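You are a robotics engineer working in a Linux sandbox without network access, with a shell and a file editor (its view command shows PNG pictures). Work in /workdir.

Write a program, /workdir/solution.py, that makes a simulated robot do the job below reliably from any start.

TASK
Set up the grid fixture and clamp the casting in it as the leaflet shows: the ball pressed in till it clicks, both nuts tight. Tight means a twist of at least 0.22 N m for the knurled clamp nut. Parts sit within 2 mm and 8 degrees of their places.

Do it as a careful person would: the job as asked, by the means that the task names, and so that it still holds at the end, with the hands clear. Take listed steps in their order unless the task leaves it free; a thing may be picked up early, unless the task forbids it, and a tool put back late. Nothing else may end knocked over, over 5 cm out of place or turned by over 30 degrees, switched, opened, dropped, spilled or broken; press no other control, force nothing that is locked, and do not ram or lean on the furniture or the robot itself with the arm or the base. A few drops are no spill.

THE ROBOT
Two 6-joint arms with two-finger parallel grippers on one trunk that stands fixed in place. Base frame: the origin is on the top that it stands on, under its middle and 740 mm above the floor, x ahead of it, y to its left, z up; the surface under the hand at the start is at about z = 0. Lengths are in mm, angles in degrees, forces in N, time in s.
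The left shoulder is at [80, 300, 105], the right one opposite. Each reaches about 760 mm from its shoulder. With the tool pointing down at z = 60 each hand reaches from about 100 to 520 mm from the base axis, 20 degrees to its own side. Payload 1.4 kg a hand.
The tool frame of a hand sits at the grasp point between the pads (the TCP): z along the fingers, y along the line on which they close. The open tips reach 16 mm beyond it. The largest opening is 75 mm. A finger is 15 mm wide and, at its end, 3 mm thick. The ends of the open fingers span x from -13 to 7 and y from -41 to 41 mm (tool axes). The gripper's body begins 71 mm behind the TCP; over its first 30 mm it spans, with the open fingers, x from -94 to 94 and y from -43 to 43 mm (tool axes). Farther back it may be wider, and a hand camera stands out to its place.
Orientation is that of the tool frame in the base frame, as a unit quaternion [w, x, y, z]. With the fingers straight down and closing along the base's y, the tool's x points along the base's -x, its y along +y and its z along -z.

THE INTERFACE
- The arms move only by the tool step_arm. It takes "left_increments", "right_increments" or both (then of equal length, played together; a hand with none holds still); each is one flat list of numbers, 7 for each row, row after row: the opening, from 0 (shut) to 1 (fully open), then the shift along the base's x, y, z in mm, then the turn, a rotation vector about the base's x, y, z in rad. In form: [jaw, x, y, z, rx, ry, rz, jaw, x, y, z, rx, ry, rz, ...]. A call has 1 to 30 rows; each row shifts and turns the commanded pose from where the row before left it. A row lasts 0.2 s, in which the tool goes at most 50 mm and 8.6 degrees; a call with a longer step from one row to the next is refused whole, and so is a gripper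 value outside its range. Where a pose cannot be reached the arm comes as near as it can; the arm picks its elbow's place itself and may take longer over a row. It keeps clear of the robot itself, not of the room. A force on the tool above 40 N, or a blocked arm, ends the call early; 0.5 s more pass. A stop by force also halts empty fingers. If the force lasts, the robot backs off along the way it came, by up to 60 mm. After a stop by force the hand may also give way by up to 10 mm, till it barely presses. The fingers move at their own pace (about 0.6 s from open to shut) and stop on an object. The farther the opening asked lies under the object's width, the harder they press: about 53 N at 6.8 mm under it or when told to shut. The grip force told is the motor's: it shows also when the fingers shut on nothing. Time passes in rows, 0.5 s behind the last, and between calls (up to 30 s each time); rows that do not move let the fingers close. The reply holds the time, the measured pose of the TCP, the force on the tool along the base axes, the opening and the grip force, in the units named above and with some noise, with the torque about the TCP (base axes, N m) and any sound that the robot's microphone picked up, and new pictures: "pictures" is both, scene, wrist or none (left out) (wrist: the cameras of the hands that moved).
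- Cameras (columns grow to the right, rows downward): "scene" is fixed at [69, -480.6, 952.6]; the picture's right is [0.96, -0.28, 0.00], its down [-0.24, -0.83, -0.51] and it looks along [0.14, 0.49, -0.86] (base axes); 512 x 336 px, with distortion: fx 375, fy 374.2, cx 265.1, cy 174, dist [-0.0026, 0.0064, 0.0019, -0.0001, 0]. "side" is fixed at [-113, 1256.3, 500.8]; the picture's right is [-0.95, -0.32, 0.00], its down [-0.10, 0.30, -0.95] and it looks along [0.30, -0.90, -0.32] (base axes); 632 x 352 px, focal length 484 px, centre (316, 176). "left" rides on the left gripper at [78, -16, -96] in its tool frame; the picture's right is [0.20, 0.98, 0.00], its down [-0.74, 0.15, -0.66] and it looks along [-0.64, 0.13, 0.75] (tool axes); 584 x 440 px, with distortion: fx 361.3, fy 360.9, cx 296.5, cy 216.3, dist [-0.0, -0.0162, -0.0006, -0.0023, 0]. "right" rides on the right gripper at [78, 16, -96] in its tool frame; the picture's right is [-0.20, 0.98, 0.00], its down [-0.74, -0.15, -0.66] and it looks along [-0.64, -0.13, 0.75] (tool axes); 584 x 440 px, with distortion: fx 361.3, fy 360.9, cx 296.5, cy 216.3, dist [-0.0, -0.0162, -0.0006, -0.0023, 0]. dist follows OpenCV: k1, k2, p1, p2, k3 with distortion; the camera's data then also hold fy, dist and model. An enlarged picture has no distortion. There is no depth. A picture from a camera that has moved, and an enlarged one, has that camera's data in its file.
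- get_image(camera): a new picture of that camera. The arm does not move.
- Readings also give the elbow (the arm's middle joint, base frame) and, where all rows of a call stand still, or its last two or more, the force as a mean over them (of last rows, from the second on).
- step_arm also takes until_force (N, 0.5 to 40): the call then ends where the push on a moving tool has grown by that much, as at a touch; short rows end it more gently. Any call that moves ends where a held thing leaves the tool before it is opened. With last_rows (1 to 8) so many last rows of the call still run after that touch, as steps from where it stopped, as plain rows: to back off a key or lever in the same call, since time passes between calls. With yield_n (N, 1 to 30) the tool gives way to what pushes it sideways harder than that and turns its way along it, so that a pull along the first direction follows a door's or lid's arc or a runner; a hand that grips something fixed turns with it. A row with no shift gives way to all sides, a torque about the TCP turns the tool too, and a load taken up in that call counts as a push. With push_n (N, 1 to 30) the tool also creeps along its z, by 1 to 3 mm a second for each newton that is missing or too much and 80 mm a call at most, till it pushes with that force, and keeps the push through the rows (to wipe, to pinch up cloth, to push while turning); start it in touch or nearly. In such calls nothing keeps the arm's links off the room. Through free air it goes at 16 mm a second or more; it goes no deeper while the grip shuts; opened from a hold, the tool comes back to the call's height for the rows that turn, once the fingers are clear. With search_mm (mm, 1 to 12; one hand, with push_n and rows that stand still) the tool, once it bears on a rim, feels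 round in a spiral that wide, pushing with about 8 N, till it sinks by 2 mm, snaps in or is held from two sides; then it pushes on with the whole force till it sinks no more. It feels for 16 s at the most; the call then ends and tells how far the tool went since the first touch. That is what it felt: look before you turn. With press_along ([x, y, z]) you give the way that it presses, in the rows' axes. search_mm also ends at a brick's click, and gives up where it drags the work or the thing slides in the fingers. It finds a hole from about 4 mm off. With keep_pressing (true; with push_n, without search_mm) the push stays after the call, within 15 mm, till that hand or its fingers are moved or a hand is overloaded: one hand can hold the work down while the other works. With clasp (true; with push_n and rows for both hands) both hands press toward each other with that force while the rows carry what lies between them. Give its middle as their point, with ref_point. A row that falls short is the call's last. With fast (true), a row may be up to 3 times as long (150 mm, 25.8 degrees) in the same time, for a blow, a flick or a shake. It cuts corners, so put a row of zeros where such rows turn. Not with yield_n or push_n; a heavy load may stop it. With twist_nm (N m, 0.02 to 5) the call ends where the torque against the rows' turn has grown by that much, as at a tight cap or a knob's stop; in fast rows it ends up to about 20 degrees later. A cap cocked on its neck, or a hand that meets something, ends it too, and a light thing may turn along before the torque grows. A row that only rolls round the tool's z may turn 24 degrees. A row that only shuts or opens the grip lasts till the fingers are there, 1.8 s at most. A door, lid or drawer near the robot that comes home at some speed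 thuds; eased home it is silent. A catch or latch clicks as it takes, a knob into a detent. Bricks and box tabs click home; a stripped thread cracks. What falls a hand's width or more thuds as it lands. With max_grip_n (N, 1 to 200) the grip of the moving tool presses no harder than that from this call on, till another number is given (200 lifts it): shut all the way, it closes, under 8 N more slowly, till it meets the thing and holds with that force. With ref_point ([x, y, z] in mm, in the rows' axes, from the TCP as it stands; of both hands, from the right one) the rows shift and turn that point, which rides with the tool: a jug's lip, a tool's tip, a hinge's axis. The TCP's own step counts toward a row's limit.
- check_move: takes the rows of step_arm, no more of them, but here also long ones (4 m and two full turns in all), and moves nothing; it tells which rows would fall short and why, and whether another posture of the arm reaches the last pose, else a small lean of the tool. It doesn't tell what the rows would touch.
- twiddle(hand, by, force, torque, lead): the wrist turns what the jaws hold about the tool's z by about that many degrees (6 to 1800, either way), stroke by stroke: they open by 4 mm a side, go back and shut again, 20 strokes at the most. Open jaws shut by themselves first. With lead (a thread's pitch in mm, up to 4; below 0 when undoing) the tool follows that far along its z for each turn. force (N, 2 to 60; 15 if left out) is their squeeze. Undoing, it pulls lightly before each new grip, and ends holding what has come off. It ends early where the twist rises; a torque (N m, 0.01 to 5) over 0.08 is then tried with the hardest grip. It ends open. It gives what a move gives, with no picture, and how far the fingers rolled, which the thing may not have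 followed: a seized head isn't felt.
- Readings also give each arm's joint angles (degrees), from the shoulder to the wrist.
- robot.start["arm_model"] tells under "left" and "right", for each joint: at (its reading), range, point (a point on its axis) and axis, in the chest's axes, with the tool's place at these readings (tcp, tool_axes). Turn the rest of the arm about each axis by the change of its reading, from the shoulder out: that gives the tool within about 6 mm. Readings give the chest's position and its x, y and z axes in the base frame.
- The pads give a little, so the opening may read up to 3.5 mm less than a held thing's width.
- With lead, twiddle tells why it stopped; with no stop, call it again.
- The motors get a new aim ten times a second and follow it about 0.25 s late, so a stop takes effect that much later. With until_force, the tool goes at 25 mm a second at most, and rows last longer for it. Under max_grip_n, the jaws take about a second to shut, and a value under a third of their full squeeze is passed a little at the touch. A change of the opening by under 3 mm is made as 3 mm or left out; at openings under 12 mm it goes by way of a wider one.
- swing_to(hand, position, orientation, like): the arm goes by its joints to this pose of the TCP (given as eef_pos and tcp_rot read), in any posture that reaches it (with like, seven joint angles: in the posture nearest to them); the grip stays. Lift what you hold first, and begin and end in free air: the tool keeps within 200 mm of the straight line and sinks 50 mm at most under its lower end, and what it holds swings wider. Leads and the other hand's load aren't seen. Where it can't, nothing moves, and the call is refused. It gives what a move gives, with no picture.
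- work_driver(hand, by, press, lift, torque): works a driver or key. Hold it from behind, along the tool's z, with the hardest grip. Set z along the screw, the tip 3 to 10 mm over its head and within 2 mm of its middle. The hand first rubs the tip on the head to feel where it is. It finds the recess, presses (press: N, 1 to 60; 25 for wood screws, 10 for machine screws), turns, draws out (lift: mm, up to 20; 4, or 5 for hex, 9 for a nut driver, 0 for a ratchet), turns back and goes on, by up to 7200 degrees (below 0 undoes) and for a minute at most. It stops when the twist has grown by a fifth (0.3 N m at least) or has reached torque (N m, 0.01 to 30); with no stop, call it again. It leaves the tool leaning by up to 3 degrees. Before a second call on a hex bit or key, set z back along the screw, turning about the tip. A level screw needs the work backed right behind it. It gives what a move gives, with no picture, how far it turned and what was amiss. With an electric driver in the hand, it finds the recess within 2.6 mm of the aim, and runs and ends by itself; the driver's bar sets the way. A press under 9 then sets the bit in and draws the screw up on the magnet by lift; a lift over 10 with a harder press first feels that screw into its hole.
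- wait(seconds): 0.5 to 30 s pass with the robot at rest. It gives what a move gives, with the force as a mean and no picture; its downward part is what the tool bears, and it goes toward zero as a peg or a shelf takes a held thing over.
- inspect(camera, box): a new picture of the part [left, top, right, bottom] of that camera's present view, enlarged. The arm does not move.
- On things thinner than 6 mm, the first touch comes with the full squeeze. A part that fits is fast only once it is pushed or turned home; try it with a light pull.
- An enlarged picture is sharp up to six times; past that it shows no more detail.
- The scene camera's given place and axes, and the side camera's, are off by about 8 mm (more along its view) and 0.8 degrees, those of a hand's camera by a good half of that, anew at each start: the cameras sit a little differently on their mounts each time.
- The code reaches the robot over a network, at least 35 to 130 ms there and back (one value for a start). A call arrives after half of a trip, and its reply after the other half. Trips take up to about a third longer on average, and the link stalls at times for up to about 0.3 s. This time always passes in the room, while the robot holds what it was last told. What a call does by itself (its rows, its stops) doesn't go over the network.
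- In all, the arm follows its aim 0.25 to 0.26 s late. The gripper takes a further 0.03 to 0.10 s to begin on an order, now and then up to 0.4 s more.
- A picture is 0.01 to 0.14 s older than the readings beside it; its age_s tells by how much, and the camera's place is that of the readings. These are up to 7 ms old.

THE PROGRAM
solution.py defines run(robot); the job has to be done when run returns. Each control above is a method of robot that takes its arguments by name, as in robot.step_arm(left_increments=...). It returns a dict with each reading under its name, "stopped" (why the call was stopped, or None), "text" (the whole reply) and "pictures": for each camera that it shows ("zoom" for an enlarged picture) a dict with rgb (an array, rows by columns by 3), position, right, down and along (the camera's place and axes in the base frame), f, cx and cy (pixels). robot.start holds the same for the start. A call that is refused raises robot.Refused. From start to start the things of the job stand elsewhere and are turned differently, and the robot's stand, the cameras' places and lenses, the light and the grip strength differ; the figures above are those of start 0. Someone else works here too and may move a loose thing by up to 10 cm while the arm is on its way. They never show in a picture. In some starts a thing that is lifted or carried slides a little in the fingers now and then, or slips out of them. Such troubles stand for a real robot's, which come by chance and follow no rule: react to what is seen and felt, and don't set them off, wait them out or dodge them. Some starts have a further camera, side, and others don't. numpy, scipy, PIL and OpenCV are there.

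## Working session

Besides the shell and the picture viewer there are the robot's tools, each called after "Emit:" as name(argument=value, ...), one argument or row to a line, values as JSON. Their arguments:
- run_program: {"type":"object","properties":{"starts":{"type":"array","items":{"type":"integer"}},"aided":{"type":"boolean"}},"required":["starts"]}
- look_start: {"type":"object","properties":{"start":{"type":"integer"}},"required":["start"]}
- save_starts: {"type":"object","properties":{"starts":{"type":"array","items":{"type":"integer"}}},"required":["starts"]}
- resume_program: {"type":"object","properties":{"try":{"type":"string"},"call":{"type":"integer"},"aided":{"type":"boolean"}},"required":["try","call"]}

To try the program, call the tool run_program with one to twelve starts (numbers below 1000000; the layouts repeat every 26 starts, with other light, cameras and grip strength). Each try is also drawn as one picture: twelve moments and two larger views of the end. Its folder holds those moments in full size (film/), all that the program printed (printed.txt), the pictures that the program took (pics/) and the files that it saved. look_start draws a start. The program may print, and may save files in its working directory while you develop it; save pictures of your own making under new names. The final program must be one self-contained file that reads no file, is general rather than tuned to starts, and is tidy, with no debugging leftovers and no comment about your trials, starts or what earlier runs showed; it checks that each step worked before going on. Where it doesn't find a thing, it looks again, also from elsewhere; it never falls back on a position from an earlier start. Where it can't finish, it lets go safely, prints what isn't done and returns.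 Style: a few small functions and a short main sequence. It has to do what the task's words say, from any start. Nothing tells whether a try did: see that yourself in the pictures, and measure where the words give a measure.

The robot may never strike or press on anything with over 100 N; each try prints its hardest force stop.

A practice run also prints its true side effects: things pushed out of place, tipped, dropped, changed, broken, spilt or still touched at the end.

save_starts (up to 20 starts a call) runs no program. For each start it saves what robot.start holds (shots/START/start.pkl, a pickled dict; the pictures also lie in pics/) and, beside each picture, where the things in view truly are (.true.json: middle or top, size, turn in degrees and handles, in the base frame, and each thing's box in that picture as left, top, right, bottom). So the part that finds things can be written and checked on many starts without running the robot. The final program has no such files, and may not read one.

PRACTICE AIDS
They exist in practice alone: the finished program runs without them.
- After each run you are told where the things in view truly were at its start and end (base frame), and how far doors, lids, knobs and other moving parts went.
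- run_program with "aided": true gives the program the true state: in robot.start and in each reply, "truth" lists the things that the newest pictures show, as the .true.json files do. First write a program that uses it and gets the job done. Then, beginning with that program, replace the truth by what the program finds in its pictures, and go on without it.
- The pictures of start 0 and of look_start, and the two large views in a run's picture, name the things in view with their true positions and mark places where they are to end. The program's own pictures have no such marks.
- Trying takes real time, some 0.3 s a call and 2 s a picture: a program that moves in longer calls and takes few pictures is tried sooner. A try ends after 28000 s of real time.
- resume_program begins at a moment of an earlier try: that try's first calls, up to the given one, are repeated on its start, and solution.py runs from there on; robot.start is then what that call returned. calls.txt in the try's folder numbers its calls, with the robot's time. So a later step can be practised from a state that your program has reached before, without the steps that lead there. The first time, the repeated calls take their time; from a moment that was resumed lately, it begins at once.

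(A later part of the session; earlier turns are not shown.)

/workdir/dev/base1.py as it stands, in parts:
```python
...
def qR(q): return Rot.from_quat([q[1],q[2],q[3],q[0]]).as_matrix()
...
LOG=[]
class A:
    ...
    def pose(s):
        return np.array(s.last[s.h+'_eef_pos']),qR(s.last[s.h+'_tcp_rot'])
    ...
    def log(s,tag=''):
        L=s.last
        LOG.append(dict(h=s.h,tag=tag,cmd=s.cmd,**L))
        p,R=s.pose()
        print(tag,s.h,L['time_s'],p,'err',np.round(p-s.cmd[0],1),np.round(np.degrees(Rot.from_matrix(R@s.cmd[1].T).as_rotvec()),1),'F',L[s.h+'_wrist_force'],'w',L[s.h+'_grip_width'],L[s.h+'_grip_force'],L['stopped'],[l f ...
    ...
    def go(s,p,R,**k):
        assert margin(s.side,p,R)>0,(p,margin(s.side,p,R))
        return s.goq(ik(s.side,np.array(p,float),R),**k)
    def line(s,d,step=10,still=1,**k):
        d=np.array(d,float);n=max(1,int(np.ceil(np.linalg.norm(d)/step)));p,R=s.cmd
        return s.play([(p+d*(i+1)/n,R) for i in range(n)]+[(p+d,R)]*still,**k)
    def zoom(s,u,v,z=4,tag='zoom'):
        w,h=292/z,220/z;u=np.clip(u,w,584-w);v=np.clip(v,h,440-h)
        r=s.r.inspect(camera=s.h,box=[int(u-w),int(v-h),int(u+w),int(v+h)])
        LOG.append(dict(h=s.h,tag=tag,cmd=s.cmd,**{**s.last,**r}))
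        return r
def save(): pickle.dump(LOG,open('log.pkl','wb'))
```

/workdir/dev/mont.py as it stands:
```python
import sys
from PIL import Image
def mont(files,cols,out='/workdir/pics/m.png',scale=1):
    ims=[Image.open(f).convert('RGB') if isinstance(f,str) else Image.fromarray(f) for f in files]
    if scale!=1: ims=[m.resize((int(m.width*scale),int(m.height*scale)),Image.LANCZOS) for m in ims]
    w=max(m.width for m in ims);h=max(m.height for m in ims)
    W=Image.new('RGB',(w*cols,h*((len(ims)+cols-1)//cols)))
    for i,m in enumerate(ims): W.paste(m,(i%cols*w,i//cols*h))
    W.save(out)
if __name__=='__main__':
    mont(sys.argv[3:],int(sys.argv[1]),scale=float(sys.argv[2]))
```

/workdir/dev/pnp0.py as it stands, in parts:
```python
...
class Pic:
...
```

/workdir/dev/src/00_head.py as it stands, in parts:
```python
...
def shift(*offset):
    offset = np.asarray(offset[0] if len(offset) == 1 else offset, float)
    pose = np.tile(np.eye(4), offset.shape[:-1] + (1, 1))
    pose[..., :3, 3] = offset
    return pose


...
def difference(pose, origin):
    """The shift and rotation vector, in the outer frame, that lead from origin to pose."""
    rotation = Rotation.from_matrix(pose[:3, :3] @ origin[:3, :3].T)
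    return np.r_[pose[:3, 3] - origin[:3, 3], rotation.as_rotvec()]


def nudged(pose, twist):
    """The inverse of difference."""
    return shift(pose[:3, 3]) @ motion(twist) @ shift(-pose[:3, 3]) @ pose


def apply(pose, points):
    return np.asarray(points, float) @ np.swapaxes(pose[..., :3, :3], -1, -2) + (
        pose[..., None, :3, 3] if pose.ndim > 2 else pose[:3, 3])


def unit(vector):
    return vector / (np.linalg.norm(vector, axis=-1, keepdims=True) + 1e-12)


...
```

View /workdir/pics/m.png

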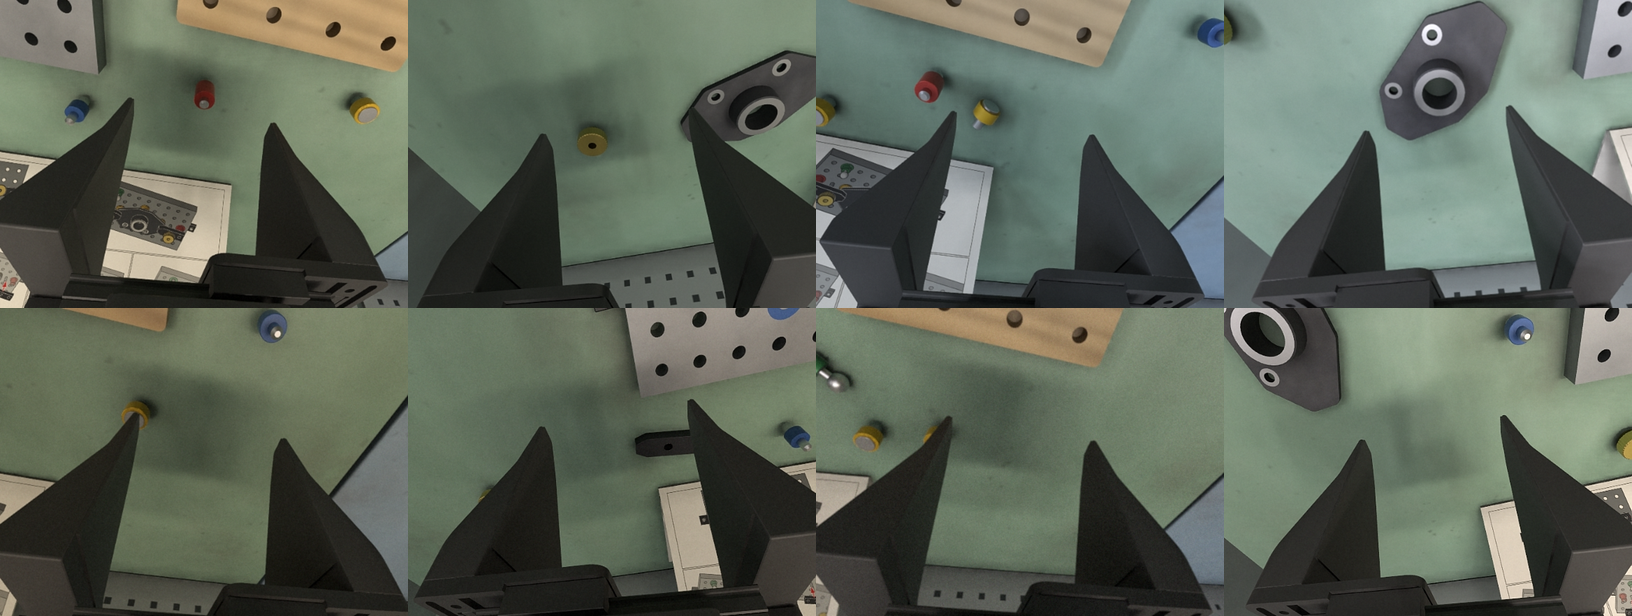

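```bash
cd /workdir; cat dev/base1.py - > solution.py <<'E'
def proj(d,P):
    c=np.array([d['right'],d['down'],d['along']])@(np.array(P)-d['position']);return c[0]/c[2]*d['f']+d['cx'],c[1]/c[2]*d['f']+d['cy']
def run(robot):
    L=A(robot,'left')
    S=robot.start['pictures']['side']
    p=np.array([330,420,110.])
    ray=p+[0,0,50]-S['position'];ray/=np.linalg.norm(ray)
    z=np.array([0,0,-1.]);z-=ray*(z@ray);z/=np.linalg.norm(z)
    for Rt in [np.array([np.cross(-ray,z),-ray,z]).T,np.array([-ray,np.cross(z,-ray),z]).T]:
        for jaw in [1,.27]:
            L.jaw=jaw
            L.go(p,Rt,still=4,pic='wrist',tag='v')
            p1,R1=L.pose()
            for off,zz in [([-15,0,-90],2.5),([-15,0,-35],5)]:
                u,v=proj(S,p1+R1@off)
                r=robot.inspect(camera='side',box=[int(u-316/zz),int(v-176/zz),int(u+316/zz),int(v+176/zz)])
                LOG.append(dict(tag='side',**{**L.last,**r}))
    L.jaw=1;L.go(p,Rt,still=4)
    L.zoom(186,160,5);L.zoom(390,195,5)
    L.jaw=.27;L.go(p,Rt,still=4)
    L.zoom(295,180,4)
    save()
E
```

```text
(no output)
```

Emit:
run_program(
  starts=[0],
)

```text
start 0: the program ran to its end; ended at 16 s after 17 calls; force stops 0; side effects: none; picture: runs/008_start0/film.png
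truly, at the start (base frame, mm): yellow rest pad middle [415.0, 449.0, 14.0], turned -64.0 degrees; yellow rest pad middle [190.0, 254.0, 14.0], turned -18.0 degrees; yellow rest pad middle [154.0, 162.0, 14.0], turned 31.0 degrees; blue locating pin middle [473.0, 181.0, 21.0], turned 113.0 degrees; blue locating pin middle [255.0, 358.0, 21.0], turned 153.0 degrees; red heel post middle [428.0, 298.0, 22.0], turned -160.0 degrees; red heel post middle [166.0, 434.0, 22.0], turned -19.0 degrees; bearing cover casting middle [490.0, -173.0, 13.0], turned 104.0 degrees; black strap clamp middle [194.0, -298.0, 6.0], turned -164.0 degrees; black strap clamp middle [189.0, -10.0, 6.0], turned 139.0 degrees; green tooling ball middle [514.0, 18.0, 9.0], turned 165.0 degrees; knurled clamp nut middle [359.0, -123.0, 10.0], turned 37.0 degrees; knurled clamp nut middle [482.0, -339.0, 10.0], turned -157.0 degrees; locator block middle [330.0, 360.0, 9.0], turned -90.0 degrees; fixture leaflet middle [662.0, 151.0, 133.0], turned -89.0 degrees
truly, at the end (base frame, mm): yellow rest pad middle [415.0, 449.0, 14.0], turned -64.0 degrees; yellow rest pad middle [190.0, 254.0, 14.0], turned -18.0 degrees; yellow rest pad middle [154.0, 162.0, 14.0], turned 31.0 degrees; blue locating pin middle [473.0, 181.0, 21.0], turned 113.0 degrees; blue locating pin middle [255.0, 358.0, 21.0], turned 153.0 degrees; red heel post middle [428.0, 298.0, 22.0], turned -160.0 degrees; red heel post middle [166.0, 434.0, 22.0], turned -19.0 degrees; bearing cover casting middle [490.0, -173.0, 13.0], turned 104.0 degrees; black strap clamp middle [194.0, -298.0, 6.0], turned -164.0 degrees; black strap clamp middle [189.0, -10.0, 6.0], turned 139.0 degrees; green tooling ball middle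 [514.0, 18.0, 9.0], turned 165.0 degrees; knurled clamp nut middle [359.0, -123.0, 10.0], turned 37.0 degrees; knurled clamp nut middle [482.0, -339.0, 10.0], turned -157.0 degrees; locator block middle [330.0, 360.0, 9.0], turned -90.0 degrees; fixture leaflet middle [662.0, 151.0, 133.0], turned -89.0 degrees
v left 2.4 [331.1 417.  107.3] err [ 1.1 -3.  -2.7] [-0.7  0.7 -0.6] F [3.3, -0.2, 1.4] w 75.0 0.0 None []
v left 4.6 [330.7 417.4 107.8] err [ 0.7 -2.6 -2.2] [-0.6  0.8 -0.6] F [0.9, 0.1, 0.9] w 20.4 0.1 None []
v left 8.6 [329.6 422.2 108.1] err [-0.4  2.2 -1.9] [0.1 0.6 0.6] F [2.0, 0.8, 0.6] w 74.4 0.0 None []
v left 10.8 [329.5 422.1 108.2] err [-0.5  2.1 -1.8] [0.1 0.7 0.5] F [1.3, 0.0, 0.2] w 19.8 0.0 None []
 left 13.2 [329.8 421.7 108.1] err [-0.2  1.7 -1.9] [0.2 0.6 0.3] F [1.9, 0.6, 0.3] w 74.4 0.1 None []
 left 15.4 [329.9 421.8 108.1] err [-0.1  1.8 -1.9] [0.2 0.6 0.3] F [2.6, 0.2, 1.2] w 20.1 0.0 None []
```

```bash
cd /workdir/dev; cat > t2.py <<'E'
from pnp0 import *
from mont import mont
import glob
LOGS=pickle.load(open(sorted(glob.glob('../runs/*'))[-1]+'/log.pkl','rb'))
S=[L for L in LOGS if L['tag']=='side']
ims=[]
for i in [0,2,4,6]:
    ax=0 if i<4 else 1
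    s=3
    a,b=np.meshgrid(np.arange(-140,120,1/s),np.arange(-200,40,1/s))
    P=np.zeros(a.shape+(3,));P[...,ax]=a;P[...,2]=b
    out=None
    for L in S[i:i+2]:
        p=Pic(L['pictures']['zoom']);uv=p.proj(P@qR(L['left_tcp_rot']).T+L['left_eef_pos']).astype(np.float32)
        im=cv2.remap(p.rgb,uv[...,0],uv[...,1],cv2.INTER_CUBIC)
        out=im if out is None else np.where(im.any(2,keepdims=True),im,out)
    out=(255*(out/255)**.6).astype(np.uint8)
    for g in range(-200,140,20):
        cv2.line(out,((g+140)*s,0),((g+140)*s,900),(255,0,0) if g==0 else (0,0,255),1);cv2.line(out,(0,(g+200)*s),(900,(g+200)*s),(255,0,0) if g==0 else (0,0,255),1)
    ims.append(out)
mont(ims,2)
mont([L['pictures']['zoom']['rgb'] for L in LOGS if L['tag']=='zoom'],3,out='../pics/m2.png',scale=.7)
E
python3 t2.py
```

```text
(no output)
```

View /workdir/pics/m.png

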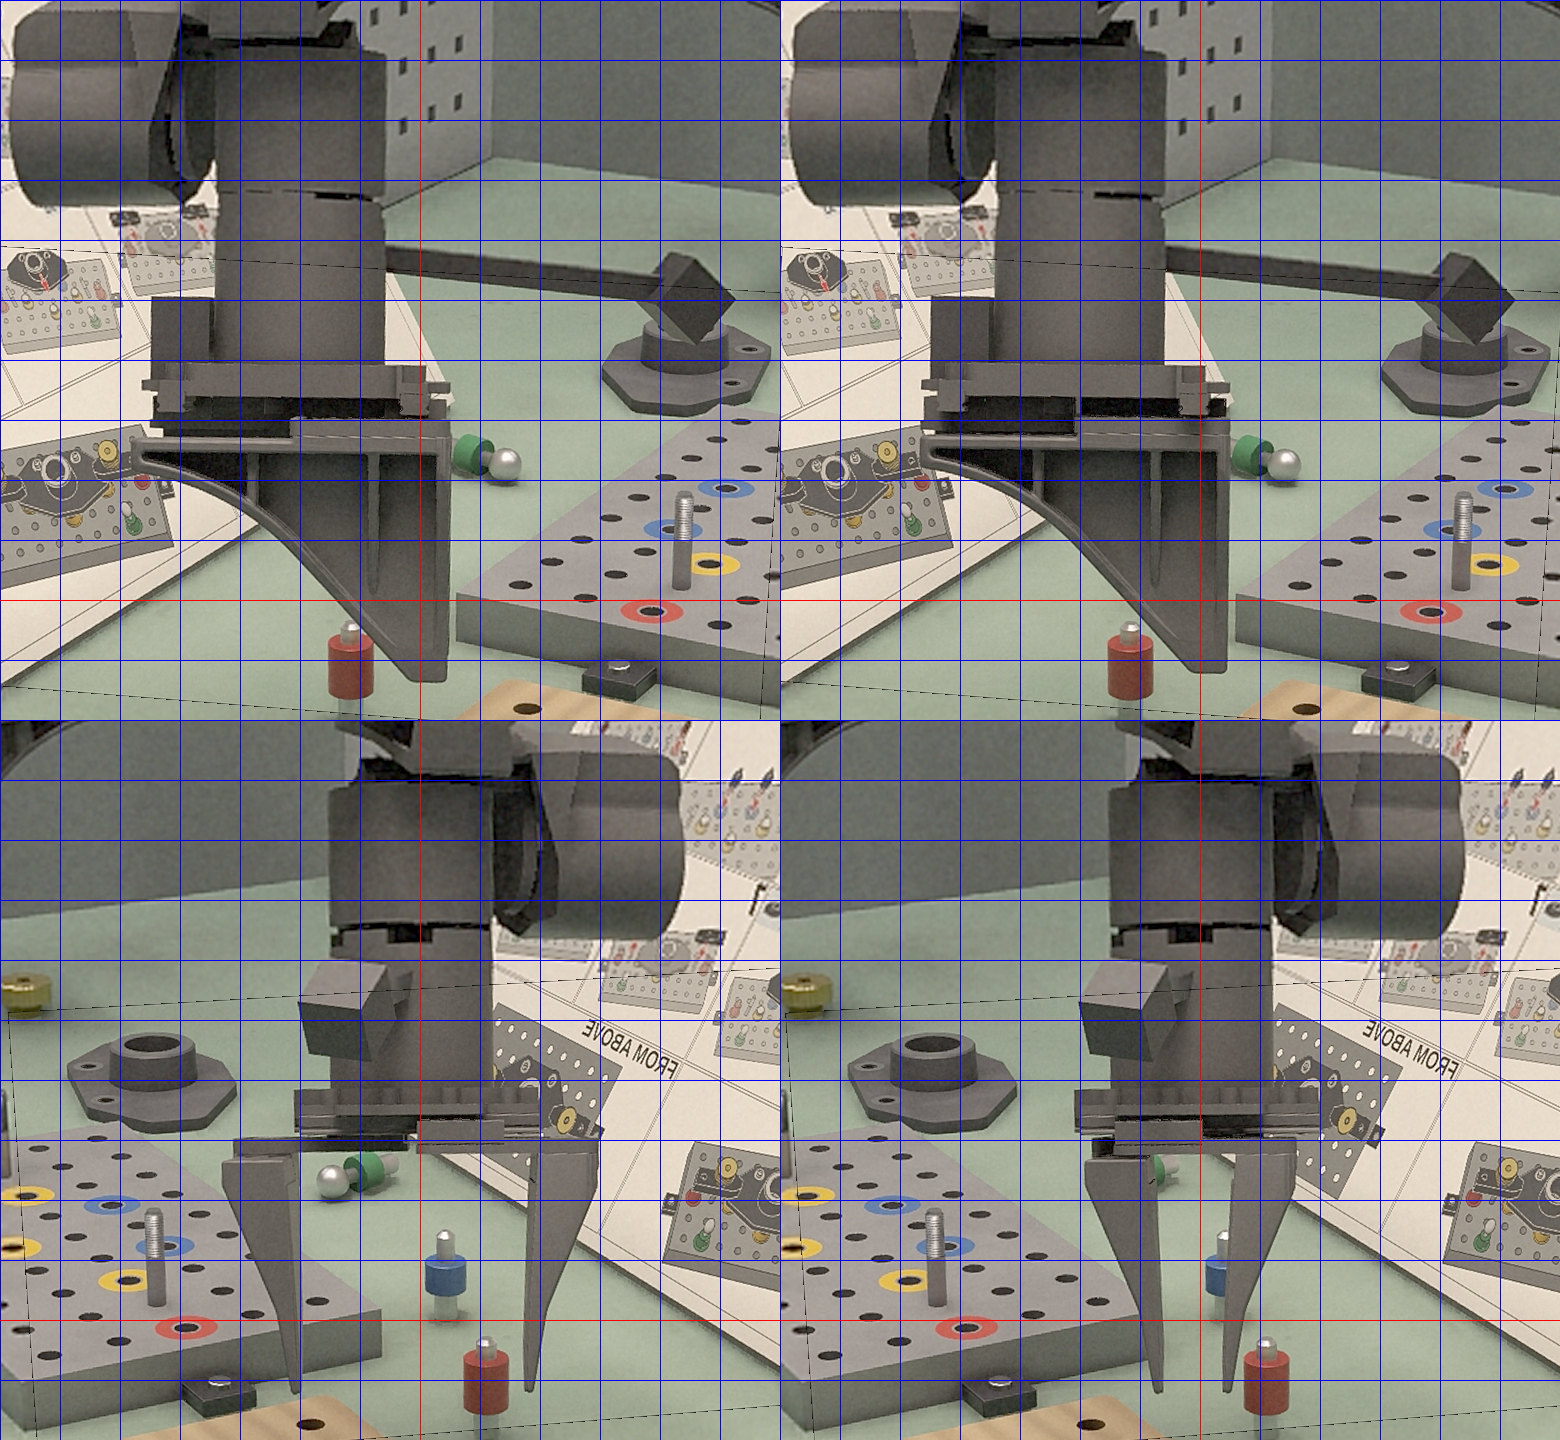

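View /workdir/pics/m2.png

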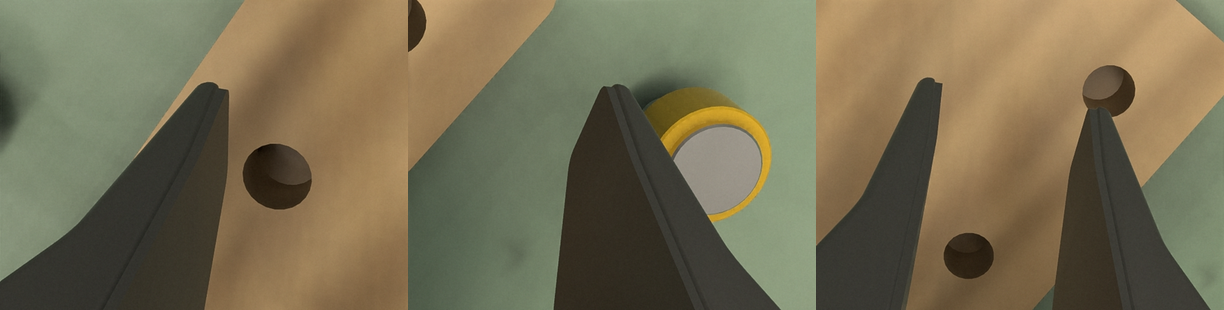

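```bash
cd /workdir/dev; cat > src/10_shapes.py <<'E'
# ---------------------------------------------------------------- shapes

class Solid:
    """A convex body between two polygons, with the paint that the camera sees."""

    def __init__(self, low, high, paint):
        self.rings, self.paint = np.array([low, high], float), paint
        self.points = self.rings.reshape(-1, 3)
        self.centre = self.points.mean(0)
        low, high = self.rings
        sides = np.cross(np.roll(low + high, -1, 0) - low - high, high - low)
        caps = [np.cross(ring[1] - ring[0], ring[2] - ring[1]) for ring in self.rings]
        anchors = np.vstack([low, low[:1], high[:1]])
        normals = unit(np.vstack([sides, *caps]))
        self.normals = normals * np.sign(((anchors - self.centre) * normals).sum(1))[:, None]
        self.offsets = (anchors * self.normals).sum(1)

    def edges(self, eye):
        """The ends of the edges that face the eye, and whether each is on the outline."""
        lit = self.normals @ eye > self.offsets
        sides, (low, high) = lit[:-2], self.rings
        starts = np.vstack([low, high, low])
        ends = np.vstack([np.roll(low, -1, 0), np.roll(high, -1, 0), high])
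        outline = np.r_[sides != lit[-2], sides != lit[-1], sides != np.roll(sides, 1)]
        crease = np.r_[sides & lit[-2], sides & lit[-1], np.zeros(len(low), bool)]
        keep = outline | crease
        return starts[keep], ends[keep], outline[keep]

    def hides(self, points, eye, grow=0.0):
        rate = (eye - points) @ self.normals.T + 1e-12
        limit = (self.offsets + grow - points @ self.normals.T) / rate
        enter = np.where(rate < 0, limit, 0).max(1)
        return np.maximum(enter, 0) < np.where(rate > 0, limit, 1).min(1)

    def moved(self, pose):
        return Solid(*apply(pose, self.rings), self.paint)


def circle(radius, z, at=(0, 0), count=36):
    angles = np.arange(count) * 2 * np.pi / count
    return np.c_[at[0] + radius * np.cos(angles), at[1] + radius * np.sin(angles), [z] * count]


def rod(radius, low, high, paint, at=(0, 0), top_radius=None):
    return Solid(circle(radius, low, at), circle(top_radius or radius, high, at), paint)


def prism(outline, low, high, paint):
    return Solid(*[np.c_[outline, [z] * len(outline)] for z in (low, high)], paint)


def box(half_x, half_y, low, high, paint):
    return prism(np.array([(1, 1), (-1, 1), (-1, -1), (1, -1)]) * (half_x, half_y), low, high, paint)


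def spot(radius, z, paint, at=(0, 0), count=24):
    """A round mark, such as a hole, on a face that looks up."""
    return circle(radius, z, at, count), paint


@dataclass
class Shape:
    solids: list
    spots: list = field(default_factory=list)

    def edge_points(self, eye, screens, spacing):
        """Points on the visible edges, their tangents, a point inside for each, and the paint."""
        groups = []
        for solid in self.solids:
            starts, ends, outline = solid.edges(eye)
            groups.append((starts, ends, solid.centre, np.where(outline, solid.paint, "steel")))
        for ring, paint in self.spots:
            if eye[2] > ring[0, 2]:
                groups.append((ring, np.roll(ring, -1, 0), ring.mean(0), np.full(len(ring), paint)))
        starts, ends, paints = (np.concatenate([group[i] for group in groups]) for i in (0, 1, 3))
        insides = np.vstack([np.tile(group[2], (len(group[0]), 1)) for group in groups])
        counts = np.ceil(norm(ends - starts, axis=1) / spacing).astype(int)
        index = np.repeat(np.arange(len(counts)), counts)
        share = (np.arange(len(index)) - (np.cumsum(counts) - counts)[index] + 0.5) / counts[index]
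        points = starts[index] + share[:, None] * (ends - starts)[index]
        seen = paints[index] != "unseen"
        for solid in self.solids:
            seen[seen] = ~solid.hides(points[seen], eye, -0.1)
        for solid in screens:
            seen[seen] = ~solid.hides(points[seen], eye, 0.7)
        index = index[seen]
        return points[seen], unit(ends - starts)[index], insides[index], paints[index]


E
cat > src/30_picture.py <<'E'
# ---------------------------------------------------------------- pictures

HUES = {"red": (358, 22, 0.45), "yellow": (47, 16, 0.55), "brass": (52, 20, 0.42),
        "blue": (216, 22, 0.42), "green": (138, 24, 0.46), "wood": (33, 10, 0.3)}
BENCH = np.array([0.80, 1.0, 0.80])


def likeness(rgb, paint):
    """How well colours fit a paint: from 0 to 1 for a hue, else by their brightness."""
    if paint not in HUES:
        return np.log(rgb.sum(-1) + 20) * (1.5 if paint == "bright" else -1.5)
    hsv = cv2.cvtColor(np.ascontiguousarray(rgb, np.float32), cv2.COLOR_RGB2HSV)
    hue, width, saturation = HUES[paint]
    off = np.abs((hsv[..., 0] - hue + 180) % 360 - 180)
    chroma = hsv[..., 1] * hsv[..., 2] / (hsv[..., 2] + 4)
    return np.clip((width - off) / 8 + 0.5, 0, 1) * np.clip((chroma - saturation) / 0.16 + 0.5, 0, 1)


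class Picture:
    """An undistorted, colour-balanced picture with the camera's pose and the solids in its way."""

    def __init__(self, data, pose, gains=1.0, screens=()):
        self.pose, self.screens, self.focal = pose, screens, data["f"]
        self.lens = np.array([[data["f"], 0, data["cx"] - 0.5],
                              [0, data.get("fy", data["f"]), data["cy"] - 0.5], [0, 0, 1]])
        rgb = data["rgb"].astype(np.float32)
        self.size = np.array(rgb.shape[1::-1])
        if data.get("dist") is not None:
            maps = cv2.initUndistortRectifyMap(self.lens, np.array(data["dist"], float), None,
                                               self.lens, tuple(self.size), cv2.CV_32FC1)
            rgb = cv2.remap(rgb, *maps, cv2.INTER_LINEAR, borderMode=cv2.BORDER_REPLICATE)
        self.rgb = cv2.GaussianBlur(rgb * np.float32(gains), (0, 0), 0.6)

    @property
    def eye(self):
        return self.pose[:3, 3]

    def project(self, points):
        local = (points - self.eye) @ self.pose[:3, :3] @ self.lens.T
        return local[..., :2] / np.maximum(local[..., 2:], 1.0)

    def on_level(self, pixels, z):
        """Where the rays through these pixels meet the height z."""
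        pixels = np.asarray(pixels, float)
        rays = np.concatenate([pixels, np.ones(pixels.shape[:-1] + (1,))], -1)
        rays = rays @ inv(self.lens).T @ self.pose[:3, :3].T
        return self.eye + rays * (z - self.eye[2]) / np.minimum(rays[..., 2:], -1e-3)

    def holds(self, pixels, border=2):
        return ((pixels > border) & (pixels < self.size - 1 - border)).all(-1)

    def sample(self, pixels):
        return cv2.remap(self.rgb, np.float32(pixels), None, cv2.INTER_LINEAR,
                         borderMode=cv2.BORDER_REPLICATE)

    def scale(self, point):
        """Pixels to a millimetre at this point."""
        return self.focal / max((point - self.eye) @ self.pose[:3, 2], 1.0)


@dataclass
class Fit:
    pose: np.ndarray
    support: float = 0.0       # the share of the model's edges that the picture bears out
    count: int = 0
    weight: np.ndarray = None  # the inverse covariance of a nudge of the pose


def find_edges(picture, shape, pose, reach):
    """How far (px) the picture's edges lie outside the model's, and how a nudge moves those."""
    back = inv(pose)
    screens = [solid.moved(back) for solid in picture.screens]
    spacing = max(4 / picture.scale(pose[:3, 3]), 0.8)
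    points, tangents, insides, paints = shape.edge_points(apply(back, picture.eye), screens, spacing)
    points, tangents, insides = apply(pose, points), tangents @ pose[:3, :3].T, apply(pose, insides)
    pixels = picture.project(points)
    normals = unit(picture.project(points + 0.1 * tangents) - pixels) @ [[0, 1], [-1, 0]]
    normals *= np.sign(((pixels - picture.project(insides)) * normals).sum(1))[:, None]
    keep = picture.holds(pixels, 4)
    if keep.sum() < 12:
        return None
    points, pixels, normals, paints = points[keep], pixels[keep], normals[keep], paints[keep]
    steps = np.arange(-np.ceil(reach) - 3, np.ceil(reach) + 4)
    colours = picture.sample(pixels[:, None] + normals[:, None] * steps[:, None])
    slope = norm(colours[:, 3:-1] - colours[:, 1:-3], axis=2)
    score = np.sqrt(slope / (colours[:, 2:-2].sum(2) + 60))
    for paint in set(paints) - {"steel"}:
        fits = likeness(colours[paints == paint], paint)
        score[paints == paint] *= np.clip(1.5 * (fits[:, :-4] - fits[:, 4:]), 0, 1)
    before, middle, after = slope[:, :-2], slope[:, 1:-1], slope[:, 2:]
    score = score[:, 1:-1] * ((middle >= before) & (middle > after))
    best = (np.arange(len(score)), (score / (1 + (steps[3:-3] / reach) ** 2)).argmax(1))
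    bend = np.minimum((before - 2 * middle + after)[best], -1e-6)
    gaps = steps[3:-3][best[1]] + np.clip(0.5 * (before - after)[best] / bend, -0.5, 0.5)
    trust = np.clip(score[best] / 0.15 - 0.7, 0, 1) * np.where(paints == "steel", 0.4, 1.0)
    along = np.stack([((picture.project(points + 0.01 * axis) - pixels) * normals).sum(1) / 0.01
                      for axis in np.eye(3)], 1)
    return gaps, np.c_[along, np.cross(points - pose[:3, 3], along)], trust, paints


def fit_pose(picture, shape, guess, slack, reach=3.0):
    """Moves a shape onto its edges in the picture, starting within reach mm of them.

    slack tells how far the guess may be off: three shifts and three turns.
    """
    pose, stiffness = guess, np.diag(np.array(slack, float) ** -2)
    first = np.clip(reach * picture.scale(guess[:3, 3]), 2.5, 45)
    for reach in np.r_[np.geomspace(first, 2.5, 5), 2]:
        edges = find_edges(picture, shape, pose, reach)
        if edges is None:
            return Fit(guess)
        gaps, rates, trust, paints = edges
        step, spread = np.zeros(6), 0.25 * reach
        for _ in range(4):
            share = trust / (1 + ((gaps - rates @ step) / (2 * spread)) ** 2) ** 2
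            weighted = rates.T * share / spread ** 2 * min(1, 60 / len(gaps))
            step = np.linalg.solve(weighted @ rates + stiffness,
                                   weighted @ gaps - stiffness @ difference(pose, guess))
        pose = nudged(pose, step)
    met = trust * (np.abs(gaps - rates @ step) < 1.1)
    support = met.sum() / np.where(paints == "steel", 0.4, 1.0).sum()
    return Fit(pose, support, int((met > 0.3).sum()), weighted @ rates)


E
cat > lib.py <<'E'
import glob,os,pickle,sys
_d=os.path.dirname(os.path.abspath(__file__))
for _f in sorted(glob.glob(_d+'/src/*.py')):
    exec(compile(open(_f).read(),_f,'exec'))
from mont import mont
np.set_printoptions(precision=2,suppress=True,linewidth=170)
def draw(pic,shape,pose,im=None,s=1,col=(255,0,255)):
    if im is None: im=cv2.resize(np.clip(255*(pic.rgb/255)**.75,0,255).astype(np.uint8),None,fx=s,fy=s,interpolation=cv2.INTER_CUBIC)
    b=inv(pose)
    P,_,_,pa=shape.edge_points(apply(b,pic.eye),[x.moved(b) for x in pic.screens],max(.5,4/s/pic.scale(pose[:3,3])))
    for u,p in zip((pic.project(apply(pose,P))+.5)*s-.5,pa):
        if np.abs(u).max()<5000: cv2.circle(im,(int(round(u[0])),int(round(u[1]))),1 if s>1 else 0,(0,255,255) if p=='steel' else col,-1)
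    return im
def crop(im,u,r):
    return cv2.getRectSubPix(im,(2*r,2*r),(float(round(u[0]))+.5,float(round(u[1]))+.5))
E
cat > t3.py <<'E'
from lib import *
# pole position from scene pictures
px={0:(190,205),1:(688-512,238),5:(1207-1024,580-336),9:(186,1290-1008),10:(722-512,1250-1008),8:(1278-1024,975-672),6:(289,980-672),7:(763-512,805-672)}
for s,u in px.items():
    d=pickle.load(open(f'../shots/{s}/start.pkl','rb'))['pictures']['scene']
    T=shift(d['position']);T[:3,:3]=np.array([d['right'],d['down'],d['along']]).T
    print(s,Picture(d,T).on_level(u,15))
# mean finger image, to get the tips in tool frame
for h,side in [('left',1),('right',-1)]:
    tips=[]
    for s in range(20):
        d=pickle.load(open(f'../shots/{s}/start.pkl','rb'))['pictures'][h]
        T=shift(78.2,-16.3*side,-96.4);T[:3,:3]=[[0.2032*side,-0.7386,-0.6428],[0.9791,0.1534*side,0.1333*side],[0,-0.6565,0.7544]]
        p=Picture(d,T);V=p.rgb.max(2);m=(V<.55*np.median(V[:120])).astype(np.uint8)
        n,l=cv2.connectedComponents(m);m=l==l[435,300];t=[]
        for a,b in [(100,290),(300,500)]:
            v=np.where(m[:,a:b].any(1))[0][0];u=a+np.where(m[v+1,a:b])[0].mean()
            r=np.array([u,v-.5,1])@inv(p.lens).T@T[:3,:3].T;t.append(p.eye+r*(16-p.eye[2])/r[2])
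        tips.append(np.ravel(t))
    tips=np.array(tips);print(h,np.median(tips,0),np.median(tips[:,4]-tips[:,1]),'\n',tips[:,[0,1,3,4]].T)
E
python3 t3.py
```

```text
0 [-4.76 11.4  15.  ]
1 [ -1.38 -19.87  15.  ]
5 [-3.84  7.65 15.  ]
9 [-20.22 -25.56  15.  ]
10 [-25.88   2.48  15.  ]
8 [-10.34   9.65  15.  ]
6 [-25.47   6.92  15.  ]
7 [11.48 13.67 15.  ]
left [  6.01 -39.34  16.     9.26  36.48  16.  ] 76.24476468931351 
 [[  9.54   2.08   6.1    3.69   5.92  12.41   3.71   9.21   4.26   7.46   3.36  53.01   4.59  53.01  53.01   2.59   9.58   4.07  52.95   1.39]
 [-41.29 -37.34 -38.31 -39.85 -43.17 -38.79 -37.73 -33.2  -43.18 -41.62 -37.37 -39.18 -45.61 -39.18 -39.18 -41.07 -42.99 -35.97 -39.49 -44.78]
 [  9.79   2.56   6.11   3.6   67.97  12.96   3.52   9.27   4.8    7.04   3.08  64.3    3.88  64.3   64.3    2.67   9.24  68.54  64.3   68.93]
 [ 34.27  38.77  41.62  38.97  32.86  40.7   38.59  38.47  37.66  34.55  41.25  15.21  35.58  15.21  15.21  36.87  36.08  35.65  15.21  37.51]]
right [ 34.01 -32.33  16.    17.08  39.98  16.  ] 74.68817871846701 
 [[  3.34   4.33  13.04   4.35  64.17  64.19  64.23  46.01  64.19  64.19  21.26   9.45  62.81   5.6   32.93  11.4    4.31  64.37  64.21  35.09]
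 [-40.1  -35.4  -36.71 -37.84 -14.57 -14.68 -14.88 -20.15 -14.68 -14.68   1.71 -32.61 -32.04 -39.18 -47.2  -37.59 -37.66 -15.54 -14.77 -55.8 ]
 [ 21.06   4.48  13.11   4.26  53.3   52.9   52.77  27.4   53.35  53.29  23.48   9.56   6.31   5.15  12.31  10.7    3.99  52.9   53.22   6.94]
 [ 69.47  42.13  40.98  39.15  37.81  39.71  40.36   7.62  37.55  37.84  28.21  46.88  41.27  36.89  42.99  47.02  42.48  39.71  38.18  40.24]]
```

```bash
cd /workdir/dev; cat > t4.py <<'E'
from lib import *
import json
ims=[]
for s in range(20):
    st=pickle.load(open(f'../shots/{s}/start.pkl','rb'));o=[]
    for h in ['left','right']:
        im=st['pictures'][h]['rgb'].astype(float);a=im[:260].reshape(-1,3)
        g=a[(a[:,1]>1.06*a[:,0])&(a[:,1]>1.03*a[:,2])&(a[:,1]>60)];m=np.median(g,0)
        f=np.median(im[400:,200:400].reshape(-1,3),0)
        o.append(f'{h} {len(g)/len(a):.2f} {m} {m/m[1]} finger {f}')
    print(s,*o)
mont([f'../shots/{s}/pics/000_{c}.png' for s in (13,14,16) for c in ('scene','side')],2)
E
python3 t4.py
```

```text
0 left 0.62 [117. 131. 105.] [0.89 1.   0.8 ] finger [27. 27. 22.] right 0.83 [100. 118.  99.] [0.85 1.   0.84] finger [86. 91. 86.]
1 left 0.72 [106. 130. 122.] [0.82 1.   0.94] finger [36. 39. 41.] right 0.71 [141. 165. 155.] [0.85 1.   0.94] finger [52. 53. 54.]
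2 left 0.80 [101. 111.  86.] [0.91 1.   0.77] finger [36. 34. 29.] right 0.67 [ 99. 113.  92.] [0.88 1.   0.81] finger [25. 25. 22.]
3 left 0.78 [107. 122. 101.] [0.88 1.   0.83] finger [27. 28. 25.] right 0.74 [128. 145. 122.] [0.88 1.   0.84] finger [39. 38. 35.]
4 left 0.65 [115. 129. 105.] [0.89 1.   0.81] finger [34. 35. 32.] right 0.45 [109. 125. 105.] [0.87 1.   0.84] finger [143. 139. 128.]
5 left 0.69 [118. 139. 125.] [0.85 1.   0.9 ] finger [28. 31. 30.] right 0.49 [134. 147. 126.] [0.91 1.   0.86] finger [60. 60. 54.]
6 left 0.00 [76. 81. 62.] [0.94 1.   0.77] finger [26. 24. 19.] right 0.58 [103. 113.  92.] [0.91 1.   0.81] finger [70. 68. 60.]
7 left 0.04 [80. 85. 64.] [0.94 1.   0.75] finger [35. 31. 25.] right 0.44 [88. 96. 74.] [0.92 1.   0.77] finger [42. 39. 32.]
8 left 0.82 [102. 112.  85.] [0.91 1.   0.76] finger [34. 33. 27.] right 0.54 [114. 124.  98.] [0.92 1.   0.79] finger [102. 114.  91.]
9 left 0.62 [114. 126. 104.] [0.9  1.   0.83] finger [28. 29. 25.] right 0.59 [109. 118.  96.] [0.92 1.   0.81] finger [79. 77. 69.]
10 left 0.81 [111. 131. 112.] [0.85 1.   0.85] finger [36. 38. 36.] right 0.76 [106. 126. 110.] [0.84 1.   0.87] finger [30. 31. 30.]
11 left 0.56 [123. 133. 107.] [0.92 1.   0.8 ] finger [100.  99.  88.] right 0.58 [140. 157. 135.] [0.89 1.   0.86] finger [40. 40. 38.]
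12 left 0.83 [ 98. 112.  92.] [0.88 1.   0.82] finger [24. 25. 22.] right 0.50 [ 91. 103.  86.] [0.88 1.   0.83] finger [30. 29. 26.]
13 left 0.70 [112. 123.  99.] [0.91 1.   0.8 ] finger [114. 125. 101.] right 0.82 [129. 141. 114.] [0.91 1.   0.81] finger [50. 47. 41.]
14 left 0.88 [135. 159. 134.] [0.85 1.   0.84] finger [79. 82. 78.] right 0.58 [113. 134. 116.] [0.84 1.   0.87] finger [27. 30. 26.]
15 left 0.71 [132. 144. 111.] [0.92 1.   0.77] finger [43. 42. 34.] right 0.76 [139. 152. 122.] [0.91 1.   0.8 ] finger [94. 94. 83.]
16 left 0.79 [113. 125.  98.] [0.9  1.   0.78] finger [34. 33. 28.] right 0.59 [135. 147. 118.] [0.92 1.   0.8 ] finger [43. 43. 35.]
17 left 0.01 [108. 115.  87.] [0.94 1.   0.76] finger [27. 25. 20.] right 0.09 [127. 136. 105.] [0.93 1.   0.77] finger [78.5 68.  55. ]
18 left 0.86 [101. 116.  97.] [0.87 1.   0.84] finger [79. 82. 78.] right 0.61 [104. 120. 104.] [0.87 1.   0.87] finger [64. 68. 66.]
19 left 0.66 [121. 134. 102.] [0.9  1.   0.76] finger [67. 68. 59.] right 0.44 [116. 130. 103.] [0.89 1.   0.79] finger [28. 28. 23.]
```

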